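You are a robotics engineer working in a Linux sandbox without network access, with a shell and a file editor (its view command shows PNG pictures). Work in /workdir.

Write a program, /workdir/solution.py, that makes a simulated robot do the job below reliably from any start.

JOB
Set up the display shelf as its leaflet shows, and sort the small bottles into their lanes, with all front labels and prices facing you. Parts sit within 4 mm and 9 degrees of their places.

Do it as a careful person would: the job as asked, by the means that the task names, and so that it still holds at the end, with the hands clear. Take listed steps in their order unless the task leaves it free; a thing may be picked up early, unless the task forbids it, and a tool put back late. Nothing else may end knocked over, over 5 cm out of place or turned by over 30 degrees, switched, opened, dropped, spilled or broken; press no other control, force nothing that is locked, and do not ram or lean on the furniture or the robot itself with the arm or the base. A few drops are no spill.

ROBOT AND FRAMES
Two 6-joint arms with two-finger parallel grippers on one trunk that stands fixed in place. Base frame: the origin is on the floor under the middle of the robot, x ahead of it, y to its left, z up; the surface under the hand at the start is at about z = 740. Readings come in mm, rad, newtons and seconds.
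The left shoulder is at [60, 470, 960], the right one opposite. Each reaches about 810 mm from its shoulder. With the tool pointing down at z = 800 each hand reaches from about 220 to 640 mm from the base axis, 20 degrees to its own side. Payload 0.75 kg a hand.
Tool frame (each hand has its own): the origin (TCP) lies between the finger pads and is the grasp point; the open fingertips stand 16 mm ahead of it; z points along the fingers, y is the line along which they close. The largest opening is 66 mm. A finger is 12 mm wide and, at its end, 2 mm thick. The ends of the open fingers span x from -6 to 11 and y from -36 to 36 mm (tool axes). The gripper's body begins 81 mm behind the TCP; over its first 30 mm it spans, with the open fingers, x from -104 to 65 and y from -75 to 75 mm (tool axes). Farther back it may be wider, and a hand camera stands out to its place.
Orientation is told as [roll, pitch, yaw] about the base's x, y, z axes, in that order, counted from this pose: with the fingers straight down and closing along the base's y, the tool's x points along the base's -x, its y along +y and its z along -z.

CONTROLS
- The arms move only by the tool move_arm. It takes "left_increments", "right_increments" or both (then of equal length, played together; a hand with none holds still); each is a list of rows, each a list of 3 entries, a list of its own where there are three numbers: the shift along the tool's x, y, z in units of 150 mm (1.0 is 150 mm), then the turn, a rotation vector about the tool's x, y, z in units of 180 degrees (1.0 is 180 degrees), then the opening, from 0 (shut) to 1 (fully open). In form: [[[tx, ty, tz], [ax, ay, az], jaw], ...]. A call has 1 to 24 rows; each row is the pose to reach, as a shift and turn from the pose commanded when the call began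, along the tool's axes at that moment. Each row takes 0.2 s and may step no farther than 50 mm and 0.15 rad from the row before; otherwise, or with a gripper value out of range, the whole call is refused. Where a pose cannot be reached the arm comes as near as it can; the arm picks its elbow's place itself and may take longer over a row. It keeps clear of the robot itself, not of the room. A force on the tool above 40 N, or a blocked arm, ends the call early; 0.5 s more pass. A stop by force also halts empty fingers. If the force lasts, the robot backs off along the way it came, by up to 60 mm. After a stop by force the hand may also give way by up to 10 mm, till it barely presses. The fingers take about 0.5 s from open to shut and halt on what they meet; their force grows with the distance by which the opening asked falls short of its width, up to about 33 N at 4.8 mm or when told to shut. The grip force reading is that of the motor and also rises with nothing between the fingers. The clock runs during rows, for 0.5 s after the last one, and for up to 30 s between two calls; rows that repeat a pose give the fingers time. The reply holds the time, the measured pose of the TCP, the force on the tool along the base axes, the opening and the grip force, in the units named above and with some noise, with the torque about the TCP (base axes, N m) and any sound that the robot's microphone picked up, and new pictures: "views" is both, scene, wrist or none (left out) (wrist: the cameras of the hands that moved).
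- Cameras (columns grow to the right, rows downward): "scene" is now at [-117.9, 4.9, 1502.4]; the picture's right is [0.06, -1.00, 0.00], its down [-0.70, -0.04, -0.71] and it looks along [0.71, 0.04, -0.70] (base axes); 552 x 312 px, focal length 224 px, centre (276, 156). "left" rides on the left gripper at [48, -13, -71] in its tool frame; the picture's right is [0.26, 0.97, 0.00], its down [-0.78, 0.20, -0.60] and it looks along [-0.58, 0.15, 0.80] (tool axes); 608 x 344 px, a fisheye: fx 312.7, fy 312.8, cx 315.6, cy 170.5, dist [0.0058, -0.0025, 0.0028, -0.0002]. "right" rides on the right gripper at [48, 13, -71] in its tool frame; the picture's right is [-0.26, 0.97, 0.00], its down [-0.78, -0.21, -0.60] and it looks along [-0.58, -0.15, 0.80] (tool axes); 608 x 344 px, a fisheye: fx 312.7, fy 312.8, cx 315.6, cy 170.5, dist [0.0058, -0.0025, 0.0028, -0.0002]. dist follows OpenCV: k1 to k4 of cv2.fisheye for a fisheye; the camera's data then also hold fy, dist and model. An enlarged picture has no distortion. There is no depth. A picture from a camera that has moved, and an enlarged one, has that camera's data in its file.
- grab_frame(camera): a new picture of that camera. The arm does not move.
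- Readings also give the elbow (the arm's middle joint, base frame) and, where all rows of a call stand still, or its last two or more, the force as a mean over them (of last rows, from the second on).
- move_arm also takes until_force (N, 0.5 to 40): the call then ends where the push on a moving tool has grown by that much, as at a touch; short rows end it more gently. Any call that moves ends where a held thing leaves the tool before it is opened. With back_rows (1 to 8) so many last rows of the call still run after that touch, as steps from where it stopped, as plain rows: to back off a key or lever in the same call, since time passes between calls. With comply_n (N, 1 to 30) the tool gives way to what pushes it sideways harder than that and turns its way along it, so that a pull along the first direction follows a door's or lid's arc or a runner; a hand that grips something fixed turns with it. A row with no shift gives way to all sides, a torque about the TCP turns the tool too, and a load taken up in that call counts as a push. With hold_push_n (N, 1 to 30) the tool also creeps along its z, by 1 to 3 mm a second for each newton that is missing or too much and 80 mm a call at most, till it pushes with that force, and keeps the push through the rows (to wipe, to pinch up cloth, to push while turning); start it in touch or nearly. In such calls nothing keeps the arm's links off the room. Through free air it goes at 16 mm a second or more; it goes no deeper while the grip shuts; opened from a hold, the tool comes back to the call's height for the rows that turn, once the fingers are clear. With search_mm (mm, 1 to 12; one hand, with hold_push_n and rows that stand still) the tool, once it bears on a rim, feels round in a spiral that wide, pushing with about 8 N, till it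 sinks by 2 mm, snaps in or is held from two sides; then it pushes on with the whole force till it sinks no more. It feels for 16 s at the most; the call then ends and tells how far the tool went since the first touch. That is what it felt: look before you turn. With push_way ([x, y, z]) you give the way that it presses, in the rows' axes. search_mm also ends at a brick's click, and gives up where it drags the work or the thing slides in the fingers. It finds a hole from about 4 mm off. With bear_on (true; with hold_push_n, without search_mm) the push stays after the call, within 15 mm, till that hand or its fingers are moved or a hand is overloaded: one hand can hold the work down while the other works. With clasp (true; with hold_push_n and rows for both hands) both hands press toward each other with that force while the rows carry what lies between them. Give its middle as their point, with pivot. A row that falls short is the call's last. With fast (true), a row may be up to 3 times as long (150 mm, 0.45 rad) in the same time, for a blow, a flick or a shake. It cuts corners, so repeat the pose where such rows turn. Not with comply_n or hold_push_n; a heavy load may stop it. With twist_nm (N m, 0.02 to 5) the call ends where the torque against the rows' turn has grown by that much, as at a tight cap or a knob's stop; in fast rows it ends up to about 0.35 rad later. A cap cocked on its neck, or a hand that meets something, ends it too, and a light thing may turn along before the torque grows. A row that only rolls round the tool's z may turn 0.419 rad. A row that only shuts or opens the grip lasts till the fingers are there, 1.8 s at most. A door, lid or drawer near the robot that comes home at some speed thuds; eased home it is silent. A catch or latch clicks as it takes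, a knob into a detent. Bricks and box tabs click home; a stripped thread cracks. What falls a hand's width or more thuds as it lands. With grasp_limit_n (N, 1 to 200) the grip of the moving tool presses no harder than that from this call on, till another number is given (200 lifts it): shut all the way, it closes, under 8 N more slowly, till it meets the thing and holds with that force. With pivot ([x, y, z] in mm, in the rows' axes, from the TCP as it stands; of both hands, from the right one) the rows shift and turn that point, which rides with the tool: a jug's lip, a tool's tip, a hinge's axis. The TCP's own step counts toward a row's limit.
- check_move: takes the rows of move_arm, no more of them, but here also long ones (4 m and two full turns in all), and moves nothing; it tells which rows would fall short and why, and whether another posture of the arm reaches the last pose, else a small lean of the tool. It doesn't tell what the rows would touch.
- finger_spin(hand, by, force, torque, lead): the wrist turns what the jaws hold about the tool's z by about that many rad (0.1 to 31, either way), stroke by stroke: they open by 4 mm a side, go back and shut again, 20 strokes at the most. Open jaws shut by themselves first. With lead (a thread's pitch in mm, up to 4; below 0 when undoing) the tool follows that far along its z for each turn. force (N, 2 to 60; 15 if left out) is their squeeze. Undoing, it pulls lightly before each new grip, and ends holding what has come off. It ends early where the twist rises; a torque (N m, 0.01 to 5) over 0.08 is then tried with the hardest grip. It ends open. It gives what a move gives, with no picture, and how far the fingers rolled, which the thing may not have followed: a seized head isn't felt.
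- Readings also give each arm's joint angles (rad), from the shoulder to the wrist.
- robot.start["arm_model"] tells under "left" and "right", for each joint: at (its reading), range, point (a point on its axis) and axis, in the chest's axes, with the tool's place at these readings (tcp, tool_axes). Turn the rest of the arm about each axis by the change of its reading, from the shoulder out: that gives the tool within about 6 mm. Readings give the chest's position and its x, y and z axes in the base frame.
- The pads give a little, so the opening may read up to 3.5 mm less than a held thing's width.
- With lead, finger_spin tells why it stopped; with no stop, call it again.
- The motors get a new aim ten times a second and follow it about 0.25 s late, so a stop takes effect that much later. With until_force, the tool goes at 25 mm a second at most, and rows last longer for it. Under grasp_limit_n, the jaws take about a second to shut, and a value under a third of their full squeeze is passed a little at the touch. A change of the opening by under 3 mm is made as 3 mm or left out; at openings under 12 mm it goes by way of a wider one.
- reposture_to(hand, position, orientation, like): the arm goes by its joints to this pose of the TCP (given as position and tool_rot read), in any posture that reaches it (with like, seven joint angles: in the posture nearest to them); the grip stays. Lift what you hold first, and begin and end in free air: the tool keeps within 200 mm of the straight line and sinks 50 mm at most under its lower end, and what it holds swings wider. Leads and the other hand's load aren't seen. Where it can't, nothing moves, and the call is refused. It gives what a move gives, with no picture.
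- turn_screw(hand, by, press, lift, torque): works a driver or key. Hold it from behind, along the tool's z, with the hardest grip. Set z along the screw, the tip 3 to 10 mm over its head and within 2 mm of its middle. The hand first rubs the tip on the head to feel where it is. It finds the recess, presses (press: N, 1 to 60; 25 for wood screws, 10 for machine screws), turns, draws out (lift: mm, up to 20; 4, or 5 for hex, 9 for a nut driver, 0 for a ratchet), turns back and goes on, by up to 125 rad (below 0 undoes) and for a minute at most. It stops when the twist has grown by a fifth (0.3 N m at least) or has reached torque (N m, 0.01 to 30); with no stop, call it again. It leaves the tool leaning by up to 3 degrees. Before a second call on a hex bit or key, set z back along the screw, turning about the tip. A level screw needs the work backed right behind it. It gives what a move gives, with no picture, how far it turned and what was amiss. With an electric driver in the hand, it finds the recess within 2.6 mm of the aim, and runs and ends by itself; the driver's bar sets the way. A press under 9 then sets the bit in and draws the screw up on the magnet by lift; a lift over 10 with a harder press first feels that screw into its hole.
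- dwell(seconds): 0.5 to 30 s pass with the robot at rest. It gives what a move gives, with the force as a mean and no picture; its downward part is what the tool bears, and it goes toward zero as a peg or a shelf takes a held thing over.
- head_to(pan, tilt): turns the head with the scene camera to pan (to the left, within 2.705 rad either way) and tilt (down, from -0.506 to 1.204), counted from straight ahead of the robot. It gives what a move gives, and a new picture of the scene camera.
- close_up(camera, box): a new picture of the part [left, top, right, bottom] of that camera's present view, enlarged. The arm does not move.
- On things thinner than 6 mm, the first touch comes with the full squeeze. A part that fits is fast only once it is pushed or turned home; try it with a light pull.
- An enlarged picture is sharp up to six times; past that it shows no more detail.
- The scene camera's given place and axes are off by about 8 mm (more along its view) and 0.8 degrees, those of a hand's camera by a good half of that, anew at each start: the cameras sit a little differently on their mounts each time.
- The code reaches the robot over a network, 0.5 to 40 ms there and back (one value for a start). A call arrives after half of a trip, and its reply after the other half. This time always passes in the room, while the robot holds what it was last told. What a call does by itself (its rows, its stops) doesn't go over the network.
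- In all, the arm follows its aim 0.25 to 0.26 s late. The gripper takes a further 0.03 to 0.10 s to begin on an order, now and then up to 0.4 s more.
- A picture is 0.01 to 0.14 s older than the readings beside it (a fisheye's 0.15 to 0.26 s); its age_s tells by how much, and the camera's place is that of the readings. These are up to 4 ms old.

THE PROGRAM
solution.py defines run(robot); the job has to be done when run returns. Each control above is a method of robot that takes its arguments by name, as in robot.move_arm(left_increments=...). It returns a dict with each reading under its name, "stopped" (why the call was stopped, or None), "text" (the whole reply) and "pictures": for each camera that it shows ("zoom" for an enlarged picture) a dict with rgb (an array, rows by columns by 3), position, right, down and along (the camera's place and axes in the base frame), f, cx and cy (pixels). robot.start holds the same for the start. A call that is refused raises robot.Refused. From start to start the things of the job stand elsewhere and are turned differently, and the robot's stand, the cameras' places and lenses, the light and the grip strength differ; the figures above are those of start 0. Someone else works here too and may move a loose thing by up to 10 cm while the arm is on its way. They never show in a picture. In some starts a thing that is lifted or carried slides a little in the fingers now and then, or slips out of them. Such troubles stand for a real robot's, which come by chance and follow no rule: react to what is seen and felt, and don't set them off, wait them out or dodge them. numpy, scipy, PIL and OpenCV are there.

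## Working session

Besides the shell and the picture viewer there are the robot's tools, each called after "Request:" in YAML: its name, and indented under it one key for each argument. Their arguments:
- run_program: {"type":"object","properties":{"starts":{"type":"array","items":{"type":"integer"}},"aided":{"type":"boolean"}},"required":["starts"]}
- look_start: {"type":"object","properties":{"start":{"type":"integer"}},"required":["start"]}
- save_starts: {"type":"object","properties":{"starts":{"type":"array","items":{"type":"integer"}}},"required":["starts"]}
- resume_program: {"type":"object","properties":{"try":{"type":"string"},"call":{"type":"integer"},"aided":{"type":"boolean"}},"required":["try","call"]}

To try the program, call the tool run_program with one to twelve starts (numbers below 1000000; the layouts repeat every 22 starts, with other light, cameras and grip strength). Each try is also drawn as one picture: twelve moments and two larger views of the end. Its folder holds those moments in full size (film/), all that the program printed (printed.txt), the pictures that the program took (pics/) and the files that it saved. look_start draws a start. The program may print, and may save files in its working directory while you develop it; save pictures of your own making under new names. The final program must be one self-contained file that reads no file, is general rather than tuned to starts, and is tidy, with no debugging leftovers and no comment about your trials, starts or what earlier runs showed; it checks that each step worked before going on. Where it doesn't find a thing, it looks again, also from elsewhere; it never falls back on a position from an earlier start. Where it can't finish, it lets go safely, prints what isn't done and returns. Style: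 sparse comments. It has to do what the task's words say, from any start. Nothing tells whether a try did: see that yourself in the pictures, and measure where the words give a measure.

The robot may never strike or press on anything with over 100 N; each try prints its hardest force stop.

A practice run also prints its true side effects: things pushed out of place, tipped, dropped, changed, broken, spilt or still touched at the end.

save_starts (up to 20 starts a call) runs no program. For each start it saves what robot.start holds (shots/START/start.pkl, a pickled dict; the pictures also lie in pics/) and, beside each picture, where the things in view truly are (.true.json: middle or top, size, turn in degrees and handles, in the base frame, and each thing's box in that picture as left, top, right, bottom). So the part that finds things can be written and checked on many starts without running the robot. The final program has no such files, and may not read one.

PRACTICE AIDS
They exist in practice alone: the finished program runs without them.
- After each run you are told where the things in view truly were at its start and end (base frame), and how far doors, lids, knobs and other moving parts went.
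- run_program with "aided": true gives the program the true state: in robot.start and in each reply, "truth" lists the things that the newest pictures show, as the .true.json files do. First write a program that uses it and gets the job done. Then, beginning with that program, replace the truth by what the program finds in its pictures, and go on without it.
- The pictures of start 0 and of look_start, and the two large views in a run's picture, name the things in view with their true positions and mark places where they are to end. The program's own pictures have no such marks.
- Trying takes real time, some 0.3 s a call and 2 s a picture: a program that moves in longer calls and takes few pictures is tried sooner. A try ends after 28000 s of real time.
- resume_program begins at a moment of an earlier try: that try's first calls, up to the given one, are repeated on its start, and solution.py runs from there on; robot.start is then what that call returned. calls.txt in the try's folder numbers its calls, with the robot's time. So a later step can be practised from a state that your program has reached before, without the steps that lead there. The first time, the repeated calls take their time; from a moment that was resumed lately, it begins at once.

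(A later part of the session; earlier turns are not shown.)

```bash
cd /workdir; cat src/a_geom.py src/b_models.py src/b_products.py
```

```text
"""Sets up the display shelf: dividers, front guard, price tickets, then the bottles lane by lane.

Solid models of all things are fitted to the edges in enlarged pictures. The fits feed one joint
estimate of the things, the cameras and the arms' errors, on which every move is planned and checked.
Units are mm and rad; poses are 4 x 4 matrices.
"""
import functools
import itertools
import time
from dataclasses import dataclass

import cv2
import numpy as np
from scipy.ndimage import distance_transform_edt
from scipy.optimize import linear_sum_assignment
from scipy.sparse.csgraph import dijkstra
from scipy.spatial.transform import Rotation

DEG = np.pi / 180
TABLE_Z = 740.0
inv = np.linalg.inv
norm = np.linalg.norm


class Trouble(Exception):
    """A step did not work."""


# ---------------------------------------------------------------- poses

def pose(x=0.0, y=0.0, z=0.0, turn=(0.0, 0.0, 0.0)):
    T = np.eye(4)
    T[:3, :3] = cv2.Rodrigues(np.array(turn, float))[0]
    T[:3, 3] = x, y, z
    return T


def about(axis, angle):
    return pose(turn=np.eye(3)["xyz".index(axis)] * angle)


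def twist(d):
    return pose(*d[:3], turn=d[3:])


def turn_of(T):
    return Rotation.from_matrix(T[..., :3, :3]).as_rotvec()


def yaw_of(T):
    return np.arctan2(T[..., 1, 0] - T[..., 0, 1], T[..., 0, 0] + T[..., 1, 1])


def lean_of(T):
    return np.arccos(np.clip(T[2, 2], -1, 1))


def apply(T, points):
    return np.asarray(points) @ T[:3, :3].T + T[:3, 3]


def unit(v):
    return v / np.maximum(norm(v, axis=-1, keepdims=True), 1e-9)


def adjoint(T):
    A = np.zeros((6, 6))
    A[:3, :3] = A[3:, 3:] = T[:3, :3]
    A[:3, 3:] = np.cross(T[:3, 3], T[:3, :3], axis=0)
    return A


def between(A, B, shares):
    poses = np.tile(A, (len(shares), 1, 1))
    poses[:, :3, :3] = A[:3, :3] @ Rotation.from_rotvec(np.outer(shares, turn_of(inv(A) @ B))).as_matrix()
    poses[:, :3, 3] += np.outer(shares, B[:3, 3] - A[:3, 3])
    return poses


def apart(A, B):
    """The distance and the angle between poses."""
    cosine = ((A[..., :3, :3] * B[..., :3, :3]).sum((-1, -2)) - 1) / 2
    return norm(A[..., :3, 3] - B[..., :3, 3], axis=-1), np.arccos(np.clip(cosine, -1, 1))


# ---------------------------------------------------------------- joint estimate

class Belief:
    """An error-state Kalman filter over a tree of frames."""

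    def __init__(self):
        self.cov = np.zeros((0, 0))
        self.frames = []

    def add(self, frame, sigma):
        first = len(self.cov)
        self.cov = np.pad(self.cov, (0, len(sigma)))
        self.cov[first:, first:] = np.diag(np.square(sigma))
        self.frames.append(frame)
        return slice(first, len(self.cov))

    def shift(self, step):
        for frame in self.frames:
            frame.nudge(step[frame.span])

    def basis(self, rows):
        """The state's directions, of unit prior variance, that these rows can tell apart."""
        cross = self.cov @ rows.T
        values, vectors = np.linalg.eigh(rows @ cross)
        keep = values > 1e-6
        return cross @ vectors[:, keep] / np.sqrt(values[keep])

    def observe(self, rows, misses, sigma):
        cross = self.cov @ rows.T
        gain = cross @ inv(rows @ cross + np.diag(np.square(sigma)))
        self.cov -= gain @ cross.T
        self.cov = (self.cov + self.cov.T) / 2
        self.shift(gain @ misses)


def spread(x, y, z, roll, pitch, yaw):
    """Standard deviations of a pose, from mm and degrees."""
    return np.array([x, y, z, roll * DEG, pitch * DEG, yaw * DEG])


class Frame:
    """An uncertain pose, relative to a parent frame or to the room."""

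    def __init__(self, belief, local, sigma, parent=None, shape=None, name=""):
        self.belief, self.local, self.parent, self.shape, self.name = belief, local, parent, shape, name
        self.span = belief.add(self, sigma)

    @property
    def T(self):
        return self.local if self.parent is None else self.parent.T @ self.local

    def jacobian(self):
        J = np.zeros((6, len(self.belief.cov))) if self.parent is None else self.parent.jacobian()
        J[:, self.span] += adjoint(self.T)
        return J

    def nudge(self, step):
        self.local = self.local @ twist(step)

    def loosen(self, sigma, centre=np.eye(4)):
        A = adjoint(centre)
        self.belief.cov[self.span, self.span] += A @ np.diag(np.square(sigma)) @ A.T

    def reset(self, local, sigma, parent=None):
        self.local, self.parent = local, parent
        self.belief.cov[self.span] = self.belief.cov[:, self.span] = 0
        self.loosen(sigma)

    def rows_against(self, other):
        """How this frame's pose, relative to another and in its own axes, follows from the state."""
        return adjoint(inv(self.T)) @ (self.jacobian() - (0 if other is None else other.jacobian()))

    def pin(self, other, local, sigma):
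        """Takes in that this frame stands at a pose relative to another, as a slot or a floor makes it."""
        miss = inv(self.T) @ (local if other is None else other.T @ local)
        self.belief.observe(self.rows_against(other), np.r_[miss[:3, 3], turn_of(miss)], sigma)


# ---------------------------------------------------------------- solids

class Shape:
    """Convex solids and their edges, lofted through stacks of polygons: (rings, colour) pairs.

    A loft without a colour is a rough one: it only hides what lies behind it. Patches are printed
    areas, as (box's low corner, high corner, colour). Slack is how far the real edges may be off.
    """

    def __init__(self, *lofts, patches=(), slack=0.15):
        self.lofts, self.solids, self.patches, self.slack = lofts, [], patches, slack
        edges, painted, boxes = [], [], []
        for rings, colour in lofts:
            rings = np.array(rings, float)
            ahead, mid = np.roll(rings, -1, 1), rings.mean(1)
            lid = unit(np.cross(rings - mid[:, None], ahead - mid[:, None]).sum(1))
            sense = np.sign(lid[0] @ (mid[-1] - mid[0]))
            lid *= sense
            side = sense * unit(np.cross(ahead[1:] - rings[:-1], rings[1:] - ahead[:-1]))
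            for k, normals in enumerate(side):
                corners = rings[k:k + 2].reshape(-1, 3)
                normals = np.vstack([normals, -lid[k], lid[k + 1]])
                self.solids.append((normals, (corners @ normals.T).max(0), colour))
                boxes.append(list(itertools.product(*zip(corners.min(0), corners.max(0)))))
            ends = np.ones_like(side[:1])
            faces = np.vstack([-lid[0] * ends, side, lid[-1] * ends])
            edges.append(np.vstack([np.stack([rings, ahead, faces[:-1], faces[1:]], 2),
                                    np.stack([rings[:-1], rings[1:], side, np.roll(side, 1, 1)], 2)]).reshape(-1, 4, 3))
            painted += [colour is not None] * len(edges[-1])
        edges = np.vstack(edges)
        self.edges, self.boxes = edges[painted], np.array(boxes)
        self.low, self.high = self.boxes.min((0, 1)), self.boxes.max((0, 1))
        self.corners = np.array(list(itertools.product(*zip(self.low, self.high))))
        most = max(len(offsets) for _, offsets, _ in self.solids)
        self.planes = np.stack([np.resize(np.c_[normals, offsets], (most, 4)) for normals, offsets, _ in self.solids], 1)
        wire = np.vstack([edges[:, 0]] + [np.linspace(a, b, int(norm(b - a) / 6) + 2) for a, b in edges[:, :2]])
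        self.wire = wire[np.unique(wire // 8, axis=0, return_index=True)[1]]

    def distance(self, points):
        """How far the points are from the surface, at the least."""
        planes = self.planes.astype(np.float32)
        return (planes[..., :3] @ points.T.astype(np.float32) - planes[..., 3:]).max(0).min(0)


def rect(x0, x1, y0, y1, z):
    return [(x0, y0, z), (x1, y0, z), (x1, y1, z), (x0, y1, z)]


def block(x0, x1, y0, y1, z0, z1, colour=None, bevel=None):
    """A box; bevel gives the top's insets on its four sides and the height of the slope."""
    if bevel is None:
        return [rect(x0, x1, y0, y1, z0), rect(x0, x1, y0, y1, z1)], colour
    a, b, c, d, height = bevel
    return [rect(x0, x1, y0, y1, z0), rect(x0, x1, y0, y1, z1 - height),
            rect(x0 + a, x1 - b, y0 + c, y1 - d, z1)], colour


def moved(lofts, x, y, z=0.0):
    return [(np.array(rings) + (x, y, z), colour) for rings, colour in lofts]


def paired(axis, *lofts):
    mirror = np.where(np.arange(3) == "xyz".index(axis), -1, 1)
    return list(lofts) + [(np.array(rings) * mirror, colour) for rings, colour in lofts]



# ---------------------------------------------------------------- models of the things
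# A thing's own axes: origin under its middle, front toward -x, y to the left, z up.
# The shelf's origin lies on the table under the middle of the guard's slot.

WOOD, CARD, SLATE, WHITE = (150, 116, 86), (146, 112, 80), (84, 92, 106), (228, 224, 222)
GREY, GLASS, RED, BLACK = (150, 150, 152), (196, 200, 206), (196, 44, 42), (4, 4, 4)
TEAL, AMBER, MINT, IVORY = (20, 120, 130), (225, 150, 20), (180, 220, 200), (232, 222, 210)
CREAM, STEEL, PURPLE, GREEN, BROWN = (240, 212, 175), (80, 92, 94), (135, 80, 190), (105, 130, 55), (95, 68, 54)

LANE, DECK, STAND_FLOOR, SLOT_DEPTH = 78.0, 16.6, 8.1, 12.0
LANES = LANE * np.array([1.5, 0.5, -0.5, -1.5])
TICKET_X, DIVIDER_X, BOTTLE_XS = -25.0, 86.8, (134.7, 86.8, 38.9)
FINGER_X = 3.6
DOWN = about("y", np.pi)


def pocket(x, y, width, length, floor, colour):
    """A slot along y with a lead-in; width and length are halves of its inside."""
    top, wall, bevel = floor + SLOT_DEPTH - 0.1, 3.15, 1.25
    return moved(paired("x", block(width, width + wall, -length - wall, length + wall, floor, top, colour,
                                   (bevel, 0, 0, 0, 3)))
                 + paired("y", block(-width, width, length, length + wall, floor, top, colour, (0, 0, bevel, 0, 3))),
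                 x, y)


def shelf_shape():
    lofts = [block(-34.6, 173.3, -167.4, 167.4, 1.1, DECK, SLATE), block(168.1, 171.6, -154.1, 154.1, DECK, 51.1, SLATE)]
    lofts += paired("y", block(9.2, 171.6, 154.1, 157.8, DECK, 51.1, SLATE),
                    block(-2.5, 2.5, 162.0, 166.2, DECK, 42.5, WHITE, (0, 0, 1.85, 0, 3)),
                    *paired("x", block(2.5, 9.1, 154.0, 166.2, DECK, 42.5, WHITE, (1.85, 0, 0, 0, 3))))
    lofts += paired("x", block(2.5, 5.65, -154.0, 154.0, DECK, 24.5, WHITE, (1.4, 0, 0, 0, 2.5)))
    for y in LANES:
        lofts += pocket(TICKET_X, y, 2.45, 32.55, DECK, WHITE)
        right, left = (-154.1 if y < -LANE else y - 36.55), (154.1 if y > LANE else y + 36.55)
        bevel = (0, 0, 1.4 * (y > -LANE), 1.4 * (y < LANE), 2.5)
        lofts += [block(x0, x1, right, left, DECK, 28.5, WHITE, bevel) for x0, x1 in ((6.1, 15.1), (158.8, 168.1))]
    return Shape(*lofts)


def stand_shape(depth, width, length, slots):
    lofts = [block(-depth, depth, -width, width, 0, STAND_FLOOR, GREY)]
    for x, y in slots:
        lofts += pocket(x, y, 3.0, length / 2 + 1, STAND_FLOOR, GREY)
    return Shape(*lofts, slack=0.3)


def tray_shape(depth=81.0, width=134.0, height=24.0):
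    return Shape(block(-depth, depth, -width, width, 0, 4, CARD),
                 *paired("x", block(depth - 3, depth, -width, width, 0, height, CARD)),
                 *paired("y", block(-depth, depth, width - 3, width, 0, height, CARD)), slack=1.0)


def plate_shape(length, height, low_radius, top_radius, colour):
    outline = []
    for k, radius in enumerate((low_radius, low_radius, top_radius, top_radius)):
        y, z = (length / 2 - radius) * (1, -1, -1, 1)[k], (radius, height - radius)[k > 1]
        for angle in -np.pi / 2 * (k + np.linspace(0, 1, 2 + int(radius ** 0.6))):
            outline.append((y + radius * np.cos(angle), z + radius * np.sin(angle)))
    return Shape(([[(x, y, z) for y, z in outline] for x in (-2, 2)], colour))


def turned(colour, *sections):
    """A loft through sections: (z, radius) or (z, half depth, half width, y of the middle, squareness)."""
    angles = np.arange(20) * np.pi / 10
    rings = []
    for z, depth, *rest in sections:
        width, middle, power = rest or (depth, 0, 2)
        x, y = np.cos(angles), np.sin(angles)
        size = (np.abs(x) ** power + np.abs(y) ** power) ** (-1 / power)
        rings.append(np.c_[depth * x * size, middle + width * y * size, np.full(len(x), z)])
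    return rings, colour


@functools.lru_cache(maxsize=64)
def finger_shape(opening):
    y = opening / 2
    tip, waist = rect(-1.4, 8.7, y - 0.1, y + 0.9, 15.8), rect(-16.0, 17.05, y + 3.9, y + 20.05, -26.05)
    root = [waist, rect(-27, 32, y + 6, y + 26, -44), rect(-29, 34, y + 7, y + 30, -54), rect(-22, 28, y + 7, y + 30, -76)]
    return Shape(*paired("y", ([tip, waist], BLACK), (root, None)))


PALM = Shape(block(-24, 26, -78, 78, -102, -74), block(-36, 36, -36, 36, -225, -102), block(36, 66, -28, 28, -100, -66),
             ([rect(-116, -58, -24, 24, -102), rect(-116, -30, -24, 24, -124), rect(-80, -30, -24, 24, -148)], None))
LINK = Shape(block(-45, 45, -40, 40, -35, 335))
PLATFORM = Shape(block(-300, 130, -600, 600, 0, 895))
SHELF, TRAY = shelf_shape(), tray_shape()
LEAFLET_PAGE = pose(z=6) @ about("y", 28.5 * DEG)
LEAFLET = Shape((apply(LEAFLET_PAGE, block(0, 2, -210, 210, 0, 297)[0]), IVORY), slack=1.5)


@dataclass(eq=False)
class Kind:
    """A sort of part: how it looks, how it is held, and what is printed on it."""
    name: str
    shape: Shape
    grasps: np.ndarray
    costs: np.ndarray
    thickness: float
    mass: float
    reversible: bool = False
    cap: np.ndarray = None
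    label: np.ndarray = None


def plate(name, shape, mass, offsets, leans=(0,), reversible=False):
    """Plates are pinched near the top edge; a lean out of their plane is a last resort for reach."""
    grasps, costs = [], []
    for offset, tilt, spin, lean in itertools.product(offsets, range(-70, 71, 10), (-90, 90), leans):
        grasps.append(pose(0, offset, shape.high[2] - 11) @ about("y", lean * DEG) @ about("x", tilt * DEG)
                      @ about("z", spin * DEG) @ DOWN @ pose(-FINGER_X, 0, -7))
        costs.append((offset / 70) ** 2 + (tilt / 55) ** 2 + abs(lean) / 3)
    return Kind(name, shape, np.array(grasps), np.array(costs), 4.0, mass, reversible)


def bottle(name, lofts, cap, thickness, mass, label, patches=(), spins=range(0, 360, 15)):
    """Bottles are held by the cap, whose middle is given, with the tool spun round it and tilted."""
    grasps, costs = [], []
    for spin, tilt in itertools.product(spins, (-35, -20, 0, 15, 28, 38, 46, 54, 62, 70)):
        grasps.append(pose(*cap) @ about("z", spin * DEG) @ about("y", -tilt * DEG) @ DOWN @ pose(-FINGER_X, 0, -7))
        costs.append((tilt / 50) ** 2)
    return Kind(name, Shape(*lofts, patches=patches, slack=0.4), np.array(grasps), np.array(costs), thickness, mass,
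                cap=np.array(cap, float), label=label)


DIVIDER = plate("divider", plate_shape(160, 55, 2, 14.5, RED), 0.04, (-50, -25, 0, 25, 50), reversible=True)
GUARD = plate("front guard", plate_shape(322, 40, 0.5, 0.5, GLASS), 0.06, np.arange(-4, 5) * 34,
              range(-24, 25, 4), reversible=True)
TICKETS = {name: plate(name + " ticket", plate_shape(64, 46, 0.5, 0.5, colour), 0.01, (-18, 0, 18))
           for name, colour in (("toilet", TEAL), ("bathroom", AMBER), ("bleach", (150, 220, 165)), ("floor", IVORY))}
STANDS = {"divider stand": (44.8, 95.3, 160, [(-34, 0), (0, 0), (34, 0)]),
          "guard stand": (25.0, 174.4, 322, [(0, 0)]),
          "ticket stand": (44.6, 94.9, 64, list(itertools.product((-24, 24), (-48, 48))))}

BOTTLES = {
    "toilet": bottle(
        "toilet cleaner",
        [turned(TEAL, (0, 17, 28, 0, 3), (6, 20, 31, 0, 3), (105, 19, 28, 0, 3), (122, 17, 25, 2, 2.6), (136, 11, 11, 9.7, 2)),
         turned(CREAM, (136, 12, 12, 9.7, 2), (149, 12, 12, 9.7, 2)),
         turned(CREAM, (149, 9, 9, 9.7, 2), (157, 7, 9, 6, 2), (170, 3, 4, -11, 2))],
        (0, 9.7, 145), 24, 0.22, None, spins=[a + b for a in (90, 270) for b in range(-45, 46, 15)]),
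    "bathroom": bottle(
        "bathroom cleaner",
        [turned(AMBER, (0, 16, 27, 0, 3.5), (6, 19, 30, 0, 3.5), (25, 19, 30, 0, 3.5), (60, 19, 26, 0, 3.5), (105, 19, 26, 0, 3.5), (122, 19, 30, 0, 3.5), (136, 18, 28, 0, 3), (147, 13, 14, 0, 2)),
         turned(STEEL, (147, 15), (170, 13.5))],
        (0, 0, 160), 28, 0.22, None),
    "bleach": bottle(
        "bleach",
        [turned(MINT, (0, 20), (5, 23.5), (72, 23.5), (82, 20), (95, 17), (108, 17), (120, 23), (140, 23), (152, 19), (163, 11)),
         turned(PURPLE, (163, 13), (186, 13))],
        (0, 0, 176), 26, 0.25, None, patches=[((-30, -30, 12), (30, 30, 68), BROWN)]),
    "floor": bottle(
        "floor cleaner",
        [turned(WHITE, (0, 17, 28, 0, 3), (8, 20.5, 32.5, 0, 3), (125, 20, 31, 0, 3), (141, 17, 25, 0, 2.6), (151, 12, 12, 0, 2)),
         turned(GREEN, (151, 12.5), (171, 12.5))],
        (0, 0, 162), 25, 0.25, None)}
```

```bash
cd /workdir; cat src/c_vision.py src/c_wide.py
```

```text
# ---------------------------------------------------------------- fitting models to pictures

def log_colour(rgb):
    return np.log(rgb + np.float32(14))


class Shot:
    """An enlarged picture, and the frame of the camera that took it."""

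    def __init__(self, picture, camera):
        self.rgb = np.asarray(picture["rgb"], np.float32)
        self.f, self.centre = picture["f"], np.array([picture["cx"], picture["cy"]]) - 0.5
        self.size = np.array(self.rgb.shape[1::-1])
        self.camera = camera

    def pixels(self, points):
        return points[..., :2] / np.maximum(points[..., 2:], 1.0) * self.f + self.centre

    def inside(self, pixels, margin=3):
        return ((pixels > margin) & (pixels < self.size - 1 - margin)).all(-1)

    def colours(self, pixels, image=None):
        grid = np.ascontiguousarray(pixels.reshape(len(pixels), -1, 2), np.float32)
        found = cv2.remap(self.rgb if image is None else image, grid, None, cv2.INTER_LINEAR,
                          borderMode=cv2.BORDER_REPLICATE)
        return found.reshape(*pixels.shape[:-1], -1)

    def cast(self, pixels, bodies):
        """What the models show at these pixels: depth, colour (nan if unknown) and the body's index."""
        eye = self.camera.T
        rays = np.c_[(pixels - self.centre) / self.f, np.ones(len(pixels))]
        fall = rays @ eye[2, :3]
        depth = np.where(fall < -0.1, (TABLE_Z - 3 - eye[2, 3]) / np.minimum(fall, -0.1), 1e5)
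        colour = np.where(fall[:, None] < -0.1, np.array(WOOD, float), np.nan)
        owner = np.full(len(pixels), -1)
        u, v = pixels.T
        for index, (shape, T) in enumerate(bodies):
            seen = inv(eye) @ T
            boxes = apply(seen, shape.boxes)
            flat = self.pixels(boxes)
            low, high = flat.min(1), flat.max(1)
            near = boxes[..., 2].min(1) < 1
            low[near], high[near] = -1e5, 1e5
            shown = np.flatnonzero((boxes[..., 2].max(1) > 1) & (high > 0).all(1) & (low < self.size).all(1))
            origin = inv(seen)[:3, 3]
            for k in shown:
                at = np.flatnonzero((u > low[k, 0]) & (u < high[k, 0]) & (v > low[k, 1]) & (v < high[k, 1]))
                if not len(at):
                    continue
                normals, offsets, paint = shape.solids[k]
                slope = rays[at] @ (seen[:3, :3] @ normals.T) + 1e-12
                reach = (offsets - normals @ origin) / slope
                entries = np.where(slope < 0, reach, -1e9)
                entry = entries.max(1)
                hit = (entry < np.where(slope > 0, reach, 1e9).min(1)) & (entry > 0) & (entry < depth[at])
                at = at[hit]
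                depth[at], owner[at] = entry[hit], index
                colour[at] = np.nan if paint is None else paint
                if shape.patches:
                    spots = origin + rays[at] @ seen[:3, :3] * depth[at, None]
                    for corner, far_corner, ink in shape.patches:
                        colour[at[((spots > corner) & (spots < far_corner)).all(1)]] = ink
                rise = (normals @ T[2, :3])[entries[hit].argmax(1)]
                colour[at] *= (0.64 + np.maximum(0.36 * rise, 0.2 * rise))[:, None]
        return depth, colour, owner


class Outline:
    """Points on the visible edges of some bodies, with the change of colour expected across each."""

    def __init__(self, shot, targets, bodies, gap=5.0, most=900):
        self.shot, self.bodies, parts = shot, bodies, []
        for index, (shape, T) in enumerate(targets):
            seen = inv(shot.camera.T) @ T
            ends, faces = apply(seen, shape.edges[:, :2]), shape.edges[:, 2:] @ seen[:3, :3].T
            facing = (faces * ends.mean(1, keepdims=True)).sum(2) < 0
            crease = (faces[:, 0] * faces[:, 1]).sum(1) < 0.6
            ends = ends[((facing[:, 0] != facing[:, 1]) | (crease & facing[:, 0])) & (ends[..., 2].max(1) > 15)]
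            length = np.minimum(norm(np.diff(shot.pixels(ends), axis=1)[:, 0], axis=1), 900)
            count = np.where(length > 2 * gap, 2 * (length / 2 / gap) ** 0.7, length / gap)
            count = np.diff(np.floor(np.r_[0, np.cumsum(count)])).astype(int)
            edge = np.repeat(np.arange(len(ends)), count)
            share = (np.arange(len(edge)) - (np.cumsum(count) - count)[edge] + 0.7) / (count[edge] + 0.4)
            along = ends[edge, 1] - ends[edge, 0]
            parts.append(np.c_[ends[edge, 0] + along * share[:, None], unit(along), np.full(len(edge), index)])
        rows = np.vstack(parts)
        rows = rows[(rows[:, 2] > 15) & shot.inside(shot.pixels(rows[:, :3]))]
        rows = rows[np.random.default_rng(0).permutation(len(rows))[:3 * most]]
        self.points, self.target = rows[:, :3], rows[:, 6].astype(int)
        self.pixels = shot.pixels(self.points)
        self.normals = unit(shot.pixels(self.points + rows[:, 3:6]) - self.pixels) @ [[0, 1], [-1, 0]]
        self.change, nearest = self.expected(0.8, slice(None))
        depth = self.points[:, 2]
        keep = np.flatnonzero((norm(self.change, axis=1) > 0.22) & (nearest > depth - 5 - 6 * depth / shot.f))[:most]
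        for field in ("points", "target", "pixels", "normals", "change"):
            setattr(self, field, getattr(self, field)[keep])

    def expected(self, width, some):
        side = self.normals[some] * width
        depth, colour, _ = self.shot.cast(np.vstack([self.pixels[some] + side, self.pixels[some] - side]), self.bodies)
        tone = log_colour(colour).reshape(2, -1, 3)
        return np.nan_to_num(tone[0] - tone[1]), depth.reshape(2, -1).min(0)

    def motion(self, twists):
        """The points' shifts in the camera's axes for each direction of the state."""
        own = twists[self.target]
        return own[:, :3] + np.cross(own[:, 3:], self.points[:, :, None], axis=1)

    def across(self, motion):
        """The same, as pixels across the edges."""
        rays = self.points[:, :2] / self.points[:, 2:]
        flat = (motion[:, :2] - rays[:, :, None] * motion[:, 2:]) * (self.shot.f / self.points[:, 2, None, None])
        return (flat * self.normals[:, :, None]).sum(1)

    def search(self, motion):
        """Coarse-to-fine random search of the prior; gives some good, distinct states."""
        rng, some = np.random.default_rng(1), slice(0, 260)
        across = self.across(motion)
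        power = across.T @ across / len(across)
        width = np.clip(np.sqrt(np.trace(power)) / 2.5, 1.5, 20)
        states = rng.normal(size=(2500 if width > 3 else 600, len(power))) * 1.2
        states[0] = 0
        tone = log_colour(self.shot.rgb)
        points, motion = self.points[some].astype(np.float32), motion[some].astype(np.float32)
        while True:
            image = cv2.GaussianBlur(tone, (0, 0), width * 0.5)
            change = self.expected(width, some)[0] if width > 1.5 else self.change[some]
            gauge = (change / (norm(change, axis=1, keepdims=True) ** 2 + 0.1)).astype(np.float32)
            side = self.normals[some] * width
            scatter = np.linalg.cholesky(inv(2 * np.eye(len(power)) + power / (0.6 * width) ** 2))
            for scale in (1.0, 0.6, 0.6):
                shifts = (states.astype(np.float32) @ motion.reshape(-1, len(power)).T).reshape(len(states), -1, 3)
                pixels = self.shot.pixels(points + shifts)
                step = self.shot.colours(pixels + side, image) - self.shot.colours(pixels - side, image)
                match = np.tanh(2 * np.einsum("knc,nc->kn", step, gauge)).sum(1)
                score = match / max((norm(change, axis=1) > 0.2).sum(), 30) - 0.003 * (states ** 2).sum(1)
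                best = distinct(states[np.argsort(-score)[:200]], power, 0.5 * width, 24)
                parents = best[(len(best) * rng.random(500) ** 2).astype(int)]
                states = np.vstack([best, parents + scale * rng.normal(size=parents.shape) @ scatter.T])
            if width <= 1.5:
                return distinct(best, power, 1.5, 4)
            width = max(width / 2, 1.5)

    def measure(self, pixels, reach):
        """The offset across each edge, from these pixels to the picture's edge, and how clear that is."""
        steps = np.arange(-reach - 2, reach + 2.01, 0.5)
        strip = self.shot.colours(pixels[:, None] + self.normals[:, None] * steps[:, None], self.shot.smooth)
        gauge = unit(self.change) / (strip.mean(1) + 14)
        line = (strip * gauge[:, None]).sum(2)
        slope = line[:, 4:] - line[:, :-4]
        left, mid, right = slope[:, :-2], slope[:, 1:-1], slope[:, 2:]
        clarity = np.clip((mid - 0.025) / (0.22 * np.minimum(norm(self.change, axis=1), 1.5)[:, None]), 0, None)
        merit = np.where((mid >= left) & (mid > right), clarity / (1 + clarity), 0)
        merit *= np.exp(-0.5 * (steps[3:-3] / reach) ** 2)
        at = np.arange(len(pixels)), merit.argmax(1)
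        fine = 0.25 * (right[at] - left[at]) / np.maximum(2 * mid[at] - left[at] - right[at], 1e-6)
        weight = np.minimum(clarity[at], 1) * (merit[at] > 0.15) * self.shot.inside(pixels)
        return steps[3:-3][at[1]] + np.clip(fine, -0.25, 0.25), weight

    def refine(self, motion, state, prior, slack, reaches):
        """Robust least squares from a state; gives it, its information and each point's agreement."""
        across = self.across(motion)
        noise = np.hypot(0.35, slack[self.target] * self.shot.f / self.points[:, 2])
        worth = np.minimum(40 / np.bincount(self.target)[self.target], 0.35) / noise ** 2
        for reach in reaches:
            offset, weight = self.measure(self.shot.pixels(self.points + motion @ state), reach)
            aim = offset + across @ state
            for tolerance in (reach, reach / 2, reach / 4):
                agree = weight / (1 + ((aim - across @ state) / np.maximum(tolerance, 2 * noise)) ** 2) ** 2
                weighted = across.T * agree * worth
                information = np.eye(len(state)) + weighted @ across
                state = np.linalg.solve(information, weighted @ aim + prior)
        return state, information, weight * np.exp(-0.5 * ((aim - across @ state) / (0.6 + 1.5 * noise)) ** 2)


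def distinct(states, power, gap, most):
    spots = states @ np.linalg.cholesky(power + 1e-9 * np.eye(len(power)))
    free, chosen = np.ones(len(states), bool), []
    while free.any() and len(chosen) < most:
        chosen.append(free.argmax())
        free &= norm(spots - spots[chosen[-1]], axis=1) > gap
    return states[chosen]


def fit(shot, things, bodies, least=0.4, keep=True):
    """Fits things to a picture and, if that share of their edges agrees, takes it into the estimate.

    bodies() lists all that may show. Gives the share that agrees, or None if too little is in view.
    """
    belief, camera = shot.camera.belief, shot.camera
    shot.smooth = cv2.GaussianBlur(shot.rgb, (0, 0), 0.7)
    scale = np.array([1, 1, 1, 200, 200, 200])[:, None]
    rows = np.array([adjoint(inv(camera.T)) @ (thing.jacobian() - camera.jacobian()) for thing in things])
    basis = belief.basis(np.vstack(rows * scale))
    twists, slack = rows @ basis, np.array([thing.shape.slack for thing in things])
    before = [frame.local for frame in belief.frames]
    total, share = np.zeros(basis.shape[1]), None
    for lap in range(3):
        outline = Outline(shot, [(thing.shape, thing.T) for thing in things], bodies())
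        if len(outline.points) < 14 or not len(total):
            share = None
            break
        motion = outline.motion(twists)
        starts = [0 * total] + ([] if lap else list(outline.search(motion)))
        tries = [outline.refine(motion, start, -total, slack, (3, 2) if lap else (4, 2.5)) for start in starts]
        step, information, agree = max(tries, key=lambda t: t[2].mean() - 0.003 * ((t[0] + total) ** 2).sum())
        belief.shift(basis @ step)
        total, share = total + step, agree.mean()
        if lap and np.abs(outline.across(motion) @ step).mean() < 0.5:
            break
    if keep and share is not None and share >= least:
        belief.cov -= basis @ (np.eye(len(total)) - inv(information)) @ basis.T
    else:
        for frame, local in zip(belief.frames, before):
            frame.local = local
    return share



# ---------------------------------------------------------------- finding things by their colours

def likeness(rgb, colour, leeway=1.0):
    wanted = log_colour(np.asarray(colour, np.float32))
    miss = log_colour(rgb) - wanted
    tint = miss.std(-1) / (0.045 + 0.3 * wanted.std(-1))
    return np.exp(-0.5 * (tint ** 2 + (miss.mean(-1) / 0.4) ** 2) / leeway ** 2)


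def balanced(rgb):
    """The picture as it would be with the table in its usual colour."""
    sample, gain = rgb[::4, ::4].reshape(-1, 3), np.ones(3)
    for leeway in (0.6, 0.5, 0.4, 0.4, 0.4):
        gain = WOOD / np.average(sample + 1, axis=0, weights=likeness(sample * gain, WOOD, leeway) + 1e-9)
    return (rgb * gain.clip(0.55, 1.8)).astype(np.float32)


def swatches(shot, shape, T):
    """For each colour that a shape shows at this pose: points that have it, and points just beside the shape."""
    box = shot.pixels(apply(inv(shot.camera.T) @ T, shape.corners + 14 * np.sign(shape.corners - shape.corners.mean(0))))
    step = np.ptp(box, axis=0).max() / 80
    grid = np.stack(np.meshgrid(*(np.arange(a, b, step) for a, b in zip(box.min(0), box.max(0)))), -1)
    depth, colour, owner = (a.reshape(*grid.shape[:2], -1) for a in shot.cast(grid.reshape(-1, 2), [(shape, T)]))
    away, nearest = distance_transform_edt(owner[..., 0] < 0, return_indices=True)
    depth, colour = depth[tuple(nearest)], colour[tuple(nearest)]
    away *= step * depth[..., 0] / shot.f
    points = apply(shot.camera.T, np.concatenate([(grid - shot.centre) / shot.f * depth, depth], -1))
    hues, rng = np.round(40 * colour[..., :2] / colour[..., 2:]) @ (1, 1000), np.random.default_rng(3)
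    for hue in np.unique(hues):
        on, beside = (hues == hue) & (away == 0), (hues == hue) & (away > 6) & (away < 13)
        if on.sum() > 12:
            yield hue, colour[on].mean(0), rng.permutation(points[on])[:30], rng.permutation(points[beside])[:20]


def detect(shot, shape, rests, most, crowded=False):
    """Places on the table where the picture has a shape's colours, as (score, pose), best first."""
    step, corner, cells = 5.0, np.array([160.0, -700.0, 0.0]), (140, 300)
    eye, rgb = shot.camera.T, balanced(shot.rgb)
    ray = eye[:3, :3] @ np.r_[(shot.size / 2 - shot.centre) / shot.f, 1]
    middle = (eye[:3, 3] + ray * (TABLE_Z + 50 - eye[2, 3]) / min(ray[2], -0.3)) * (1, 1, 0)
    project = np.array([[shot.f, 0, shot.centre[0]], [0, shot.f, shot.centre[1]], [0, 0, 1]]) @ inv(eye)[:3]

    def votes(image, points, unseen):
        maps = [cv2.warpPerspective(image, np.c_[project[:, :2] * step, project @ np.r_[point - middle + corner, 1]],
                                    cells, flags=cv2.INTER_LINEAR | cv2.WARP_INVERSE_MAP, borderValue=unseen)
                for point in points]
        return sum(maps) / max(len(maps), 1)

    scores, wood, images = [], likeness(rgb, WOOD, 0.7), {}
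    for rest in rests:
        shares, around = [], [np.zeros((0, 3))]
        for hue, colour, on, beside in swatches(shot, shape, pose(*middle) @ rest):
            if hue not in images:
                images[hue] = likeness(rgb, colour).astype(np.float32)
            shares.append(np.maximum(votes(images[hue], on, 0) - 0.9 * votes(images[hue], beside, 0.7), 0))
            around.append(beside)
        score = np.exp(np.log(np.add(shares, 1e-3)).mean(0)) if shares else np.zeros(cells[::-1])
        scores.append(score if crowded else score * votes((wood / (wood + 0.1)).astype(np.float32), np.vstack(around), 0))
    best, which, found = np.max(scores, 0), np.argmax(scores, 0), []
    for _ in range(most):
        row, column = np.unravel_index(best.argmax(), best.shape)
        found.append((best[row, column], pose(*corner + step * np.array([column, row, 0])) @ rests[which[row, column]]))
        best[max(row - 6, 0):row + 7, max(column - 6, 0):column + 7] = 0
    return found
```

```bash
cd /workdir; cat src/d_kin.py
```

```text
# ---------------------------------------------------------------- arms

UPPER_ARM, FOREARM, TOOL, ELBOW_CRANK = 305.9, 300.0, 199.7, 0.1958
FULL_OPENING = 66.0


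class Chain:
    """One arm, from its shoulder: base turn, shoulder, elbow and a spherical wrist."""

    def __init__(self, model):
        self.sense = model["axis"][0][2]
        self.low, self.high = np.delete(model["range"], 2, axis=0).T + [[0.01], [-0.01]]
        self.low[2], self.low[4] = ELBOW_CRANK + 0.12, 0.15

    def forward(self, q):
        """The poses of the upper arm, the forearm and the tool, and each joint's screw."""
        upper = about("z", self.sense * q[0]) @ about("y", q[1] + ELBOW_CRANK)
        fore = upper @ pose(z=UPPER_ARM) @ about("y", q[2] - ELBOW_CRANK)
        wrist = fore @ pose(z=FOREARM) @ about("z", self.sense * q[3])
        tool = wrist @ about("y", q[4]) @ about("z", self.sense * q[5]) @ pose(z=TOOL)
        points = np.array([T[:3, 3] for T in (upper, upper, fore, wrist, wrist, wrist)])
        axes = np.array([(0, 0, self.sense), upper[:3, 1], upper[:3, 1],
                         self.sense * fore[:3, 2], wrist[:3, 1], self.sense * tool[:3, 2]])
        return upper, fore, tool, np.c_[np.cross(points, axes), axes]

    def inverse(self, tools):
        """Joint angles for a stack of poses, with the elbow up and the wrist bent down."""
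        x, y, z = (tools[:, :3, 3] - TOOL * tools[:, :3, 2]).T
        out, heading = np.hypot(x, y), np.arctan2(y, x)
        bend = np.arccos(np.clip((out ** 2 + z ** 2 - UPPER_ARM ** 2 - FOREARM ** 2) / (2 * UPPER_ARM * FOREARM), -1, 1))
        upper = np.arctan2(out, z) - np.arctan2(FOREARM * np.sin(bend), UPPER_ARM + FOREARM * np.cos(bend))
        forearm = Rotation.from_euler("ZY", np.c_[heading, upper + bend]).as_matrix()
        M = forearm.transpose(0, 2, 1) @ tools[:, :3, :3]
        return np.c_[self.sense * heading, upper - ELBOW_CRANK, bend + ELBOW_CRANK,
                     self.sense * np.arctan2(M[:, 1, 2], M[:, 0, 2]), np.arccos(np.clip(M[:, 2, 2], -1, 1)),
                     self.sense * np.arctan2(M[:, 2, 1], -M[:, 2, 0])]


class JointErrors(Frame):
    """What each joint's true angle has over its reading: a zero error, and a give under the load."""

    def nudge(self, step):
        self.local = self.local + step.reshape(2, 6)


class Hand(Frame):
    """A gripper's true pose: the read joints, their errors, and a small rest that changes as it moves."""
    REST = spread(0.4, 0.4, 0.4, 0.1, 0.1, 0.1)

    def __init__(self, belief, chain, shoulder):
        self.chain, self.q, self.load = chain, np.zeros(6), np.zeros(6)
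        self.base = Frame(belief, shoulder, spread(5, 5, 3, 0.3, 0.3, 0.1))
        self.errors = JointErrors(belief, np.zeros((2, 6)), DEG * np.array([0.7, 0.7, 0.7, 2.2, 2.2, 2.2] + 6 * [0.15]))
        super().__init__(belief, np.eye(4), self.REST)

    @property
    def offsets(self):
        return self.errors.local[0] + self.errors.local[1] * self.load

    @property
    def T(self):
        return self.base.T @ self.chain.forward(self.q + self.offsets)[2] @ self.local

    def jacobian(self):
        J = super().jacobian() + self.base.jacobian()
        screws = adjoint(self.base.T) @ self.chain.forward(self.q + self.offsets)[3].T
        J[:, self.errors.span] = np.c_[screws, screws * self.load]
        return J

    def follow(self, q, load):
        kept = np.exp(-0.02 - 2 * np.abs(q - self.q).max())
        self.q, self.load, self.local = q, load, between(np.eye(4), self.local, [kept])[0]
        self.belief.cov[self.span] *= kept
        self.belief.cov[:, self.span] *= kept
        self.loosen(self.REST * np.sqrt(1 - kept ** 2))


def camera_pose(picture):
    axes = np.array([picture["right"], picture["down"], picture["along"]]).T
    return pose(*picture["position"], turn=Rotation.from_matrix(axes).as_rotvec())


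class Arm:
    """Moves a hand's true pose along straight lines, making up for the soft joints' sag and friction."""
    STIFFNESS = np.array([80, 80, 80, 20, 10, 10])

    def __init__(self, robot, side, belief):
        start, model = robot.start, robot.start["arm_model"][side]
        self.robot, self.side, self.chain = robot, side, Chain(model)
        self.shoulder = pose(*np.add(model["point"][1], np.round(start["chest position"])))
        self.hand = Hand(belief, self.chain, self.shoulder)
        self.held, self.width, self.opening = None, np.inf, FULL_OPENING
        self.read(start)
        self.command = self.reading
        self.camera = Frame(belief, inv(self.reading) @ camera_pose(start["pictures"][side]),
                            spread(3, 3, 6, 0.35, 0.35, 0.35), self.hand, name=side)
        self.rest = pose(250, np.sign(self.shoulder[1, 3]) * 540, 1080) @ DOWN
        self.lag = np.array([[0, -14, -5, 0, -1, 0], [3, 12, 8, 3, 4, 3]]).T / 1000
        self.lag_cov = np.tile(np.diag([0.005, 0.003]) ** 2, (6, 1, 1))
        self.way = np.zeros(6)

    def read(self, reply):
        turn = Rotation.from_euler("xyz", reply[self.side + "_tool_rot"]).as_rotvec()
        self.reading = pose(*reply[self.side + "_position"], turn=turn) @ DOWN
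        if abs(reply[self.side + "_grip_width"] - self.width) > 0.05:
            self.width = reply[self.side + "_grip_width"]
            self.hand.shape = finger_shape(self.width)
        q = self.chain.inverse((inv(self.shoulder) @ self.reading)[None])[0]
        self.hand.follow(q, self.load(q))

    def load(self, q):
        """The held thing's torque on each joint, in N m."""
        if self.held is None:
            return np.zeros(6)
        _, _, tool, screws = self.chain.forward(q)
        weight = np.array([0, 0, -0.00981 * self.held.kind.mass])
        return screws @ np.r_[weight, np.cross(apply(tool @ self.held.local, (0, 0, 0.42 * self.held.shape.high[2])), weight)]

    def bodies(self):
        upper, fore, _, _ = self.chain.forward(self.hand.q)
        return [(PALM, self.hand.T), (LINK, self.shoulder @ upper), (LINK, self.shoulder @ fore)]

    def solve(self, poses):
        """The joint readings for these true poses, and the least room that they leave to a joint's limit."""
        q = self.chain.inverse(inv(self.hand.base.T) @ poses @ inv(self.hand.local)) - self.hand.offsets
        return q, (np.minimum(q - self.chain.low, self.chain.high - q) * (1, 1, 0.4, 1, 1, 1)).min(1)

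    def call(self, name, **arguments):
        try:
            reply = getattr(self.robot, name)(**arguments)
        except self.robot.Refused as refusal:
            raise Trouble(f"the {self.side} arm refused a move: {refusal}") from None
        self.read(reply)
        if reply["stopped"] or "out of reach" in reply["text"]:
            self.command = self.reading
            raise Trouble(f"the {self.side} arm stopped: {reply['stopped'] or 'out of reach'}")

    def send(self, commands):
        rows, last = [], self.command
        for command in commands:
            distance, angle = apart(last, command)
            count = int(max(distance / 48, angle / 0.145)) + 1
            rows, last = rows + list(between(last, command, np.arange(1, count + 1) / count)), command
        for first in range(0, len(rows), 24):
            steps = inv(self.command) @ rows[first:first + 24]
            increments = [[(step[:3, 3] / 150).tolist(), (turn_of(step) / np.pi).tolist(), self.opening / FULL_OPENING]
                          for step in steps]
            self.call("move_arm", **{self.side + "_increments": increments})
            self.command = rows[first:first + 24][-1]

    def go(self, goal, pace=1.0, free=True):
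        """One eased straight move. A move in free air also teaches how far each joint trails its command."""
        start, before = self.hand.T, self.hand.q
        distance, angle = apart(start, goal)
        span = max(distance / 38, angle / 0.125) / pace
        if span > 19:
            self.go(between(start, goal, [0.5])[0], pace, free)
            return self.go(goal, pace, free)
        count = int(np.ceil(span + 3 if span > 3 else 2 * np.sqrt(3 * span))) + 1
        speeds = np.minimum(np.minimum(np.arange(count) + 0.7, np.arange(count)[::-1] + 0.1), 3)
        path, room = self.solve(between(start, goal, np.cumsum(speeds) / speeds.sum()))
        if room[-1] < -0.046:
            raise Trouble(f"the {self.side} arm cannot reach its aim")
        commands = []
        for q, step in zip(path, np.diff(path, axis=0, prepend=[before])):
            self.way = np.clip(self.way + step / 0.001, -1, 1)
            aim = q + self.lag[:, 0] + self.lag[:, 1] * self.way - self.load(q) / self.STIFFNESS
            commands.append(self.shoulder @ self.chain.forward(np.clip(aim, self.chain.low, self.chain.high))[2])
        self.send(commands)
        if free:
            self.learn(np.clip(path[-1], self.chain.low, self.chain.high) - self.hand.q, np.abs(path[-1] - before).max())

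    def learn(self, miss, travel):
        self.lag_cov += np.diag([0.0012 ** 2 + 0.003 ** 2 * min(travel, 1), 0.0003 ** 2])
        row = np.c_[np.ones(6), self.way]
        cross = np.einsum("jab,jb->ja", self.lag_cov, row)
        gain = cross / ((cross * row).sum(1, keepdims=True) + 0.003 ** 2)
        self.lag += gain * np.clip(miss, -0.03, 0.03)[:, None]
        self.lag_cov -= gain[:, :, None] * cross[:, None]

    def grip(self, opening):
        self.opening = float(opening)
        self.send([self.command])

    def anchor(self):
        """Commands the present pose outright, so that the increments count from a known pose again."""
        aim = self.reading
        self.call("reposture_to", hand=self.side, position=aim[:3, 3].tolist(),
                  orientation=Rotation.from_matrix((aim @ DOWN)[:3, :3]).as_euler("xyz").tolist(),
                  like=np.insert(self.hand.q, 2, 0).tolist())
        self.command = aim
```

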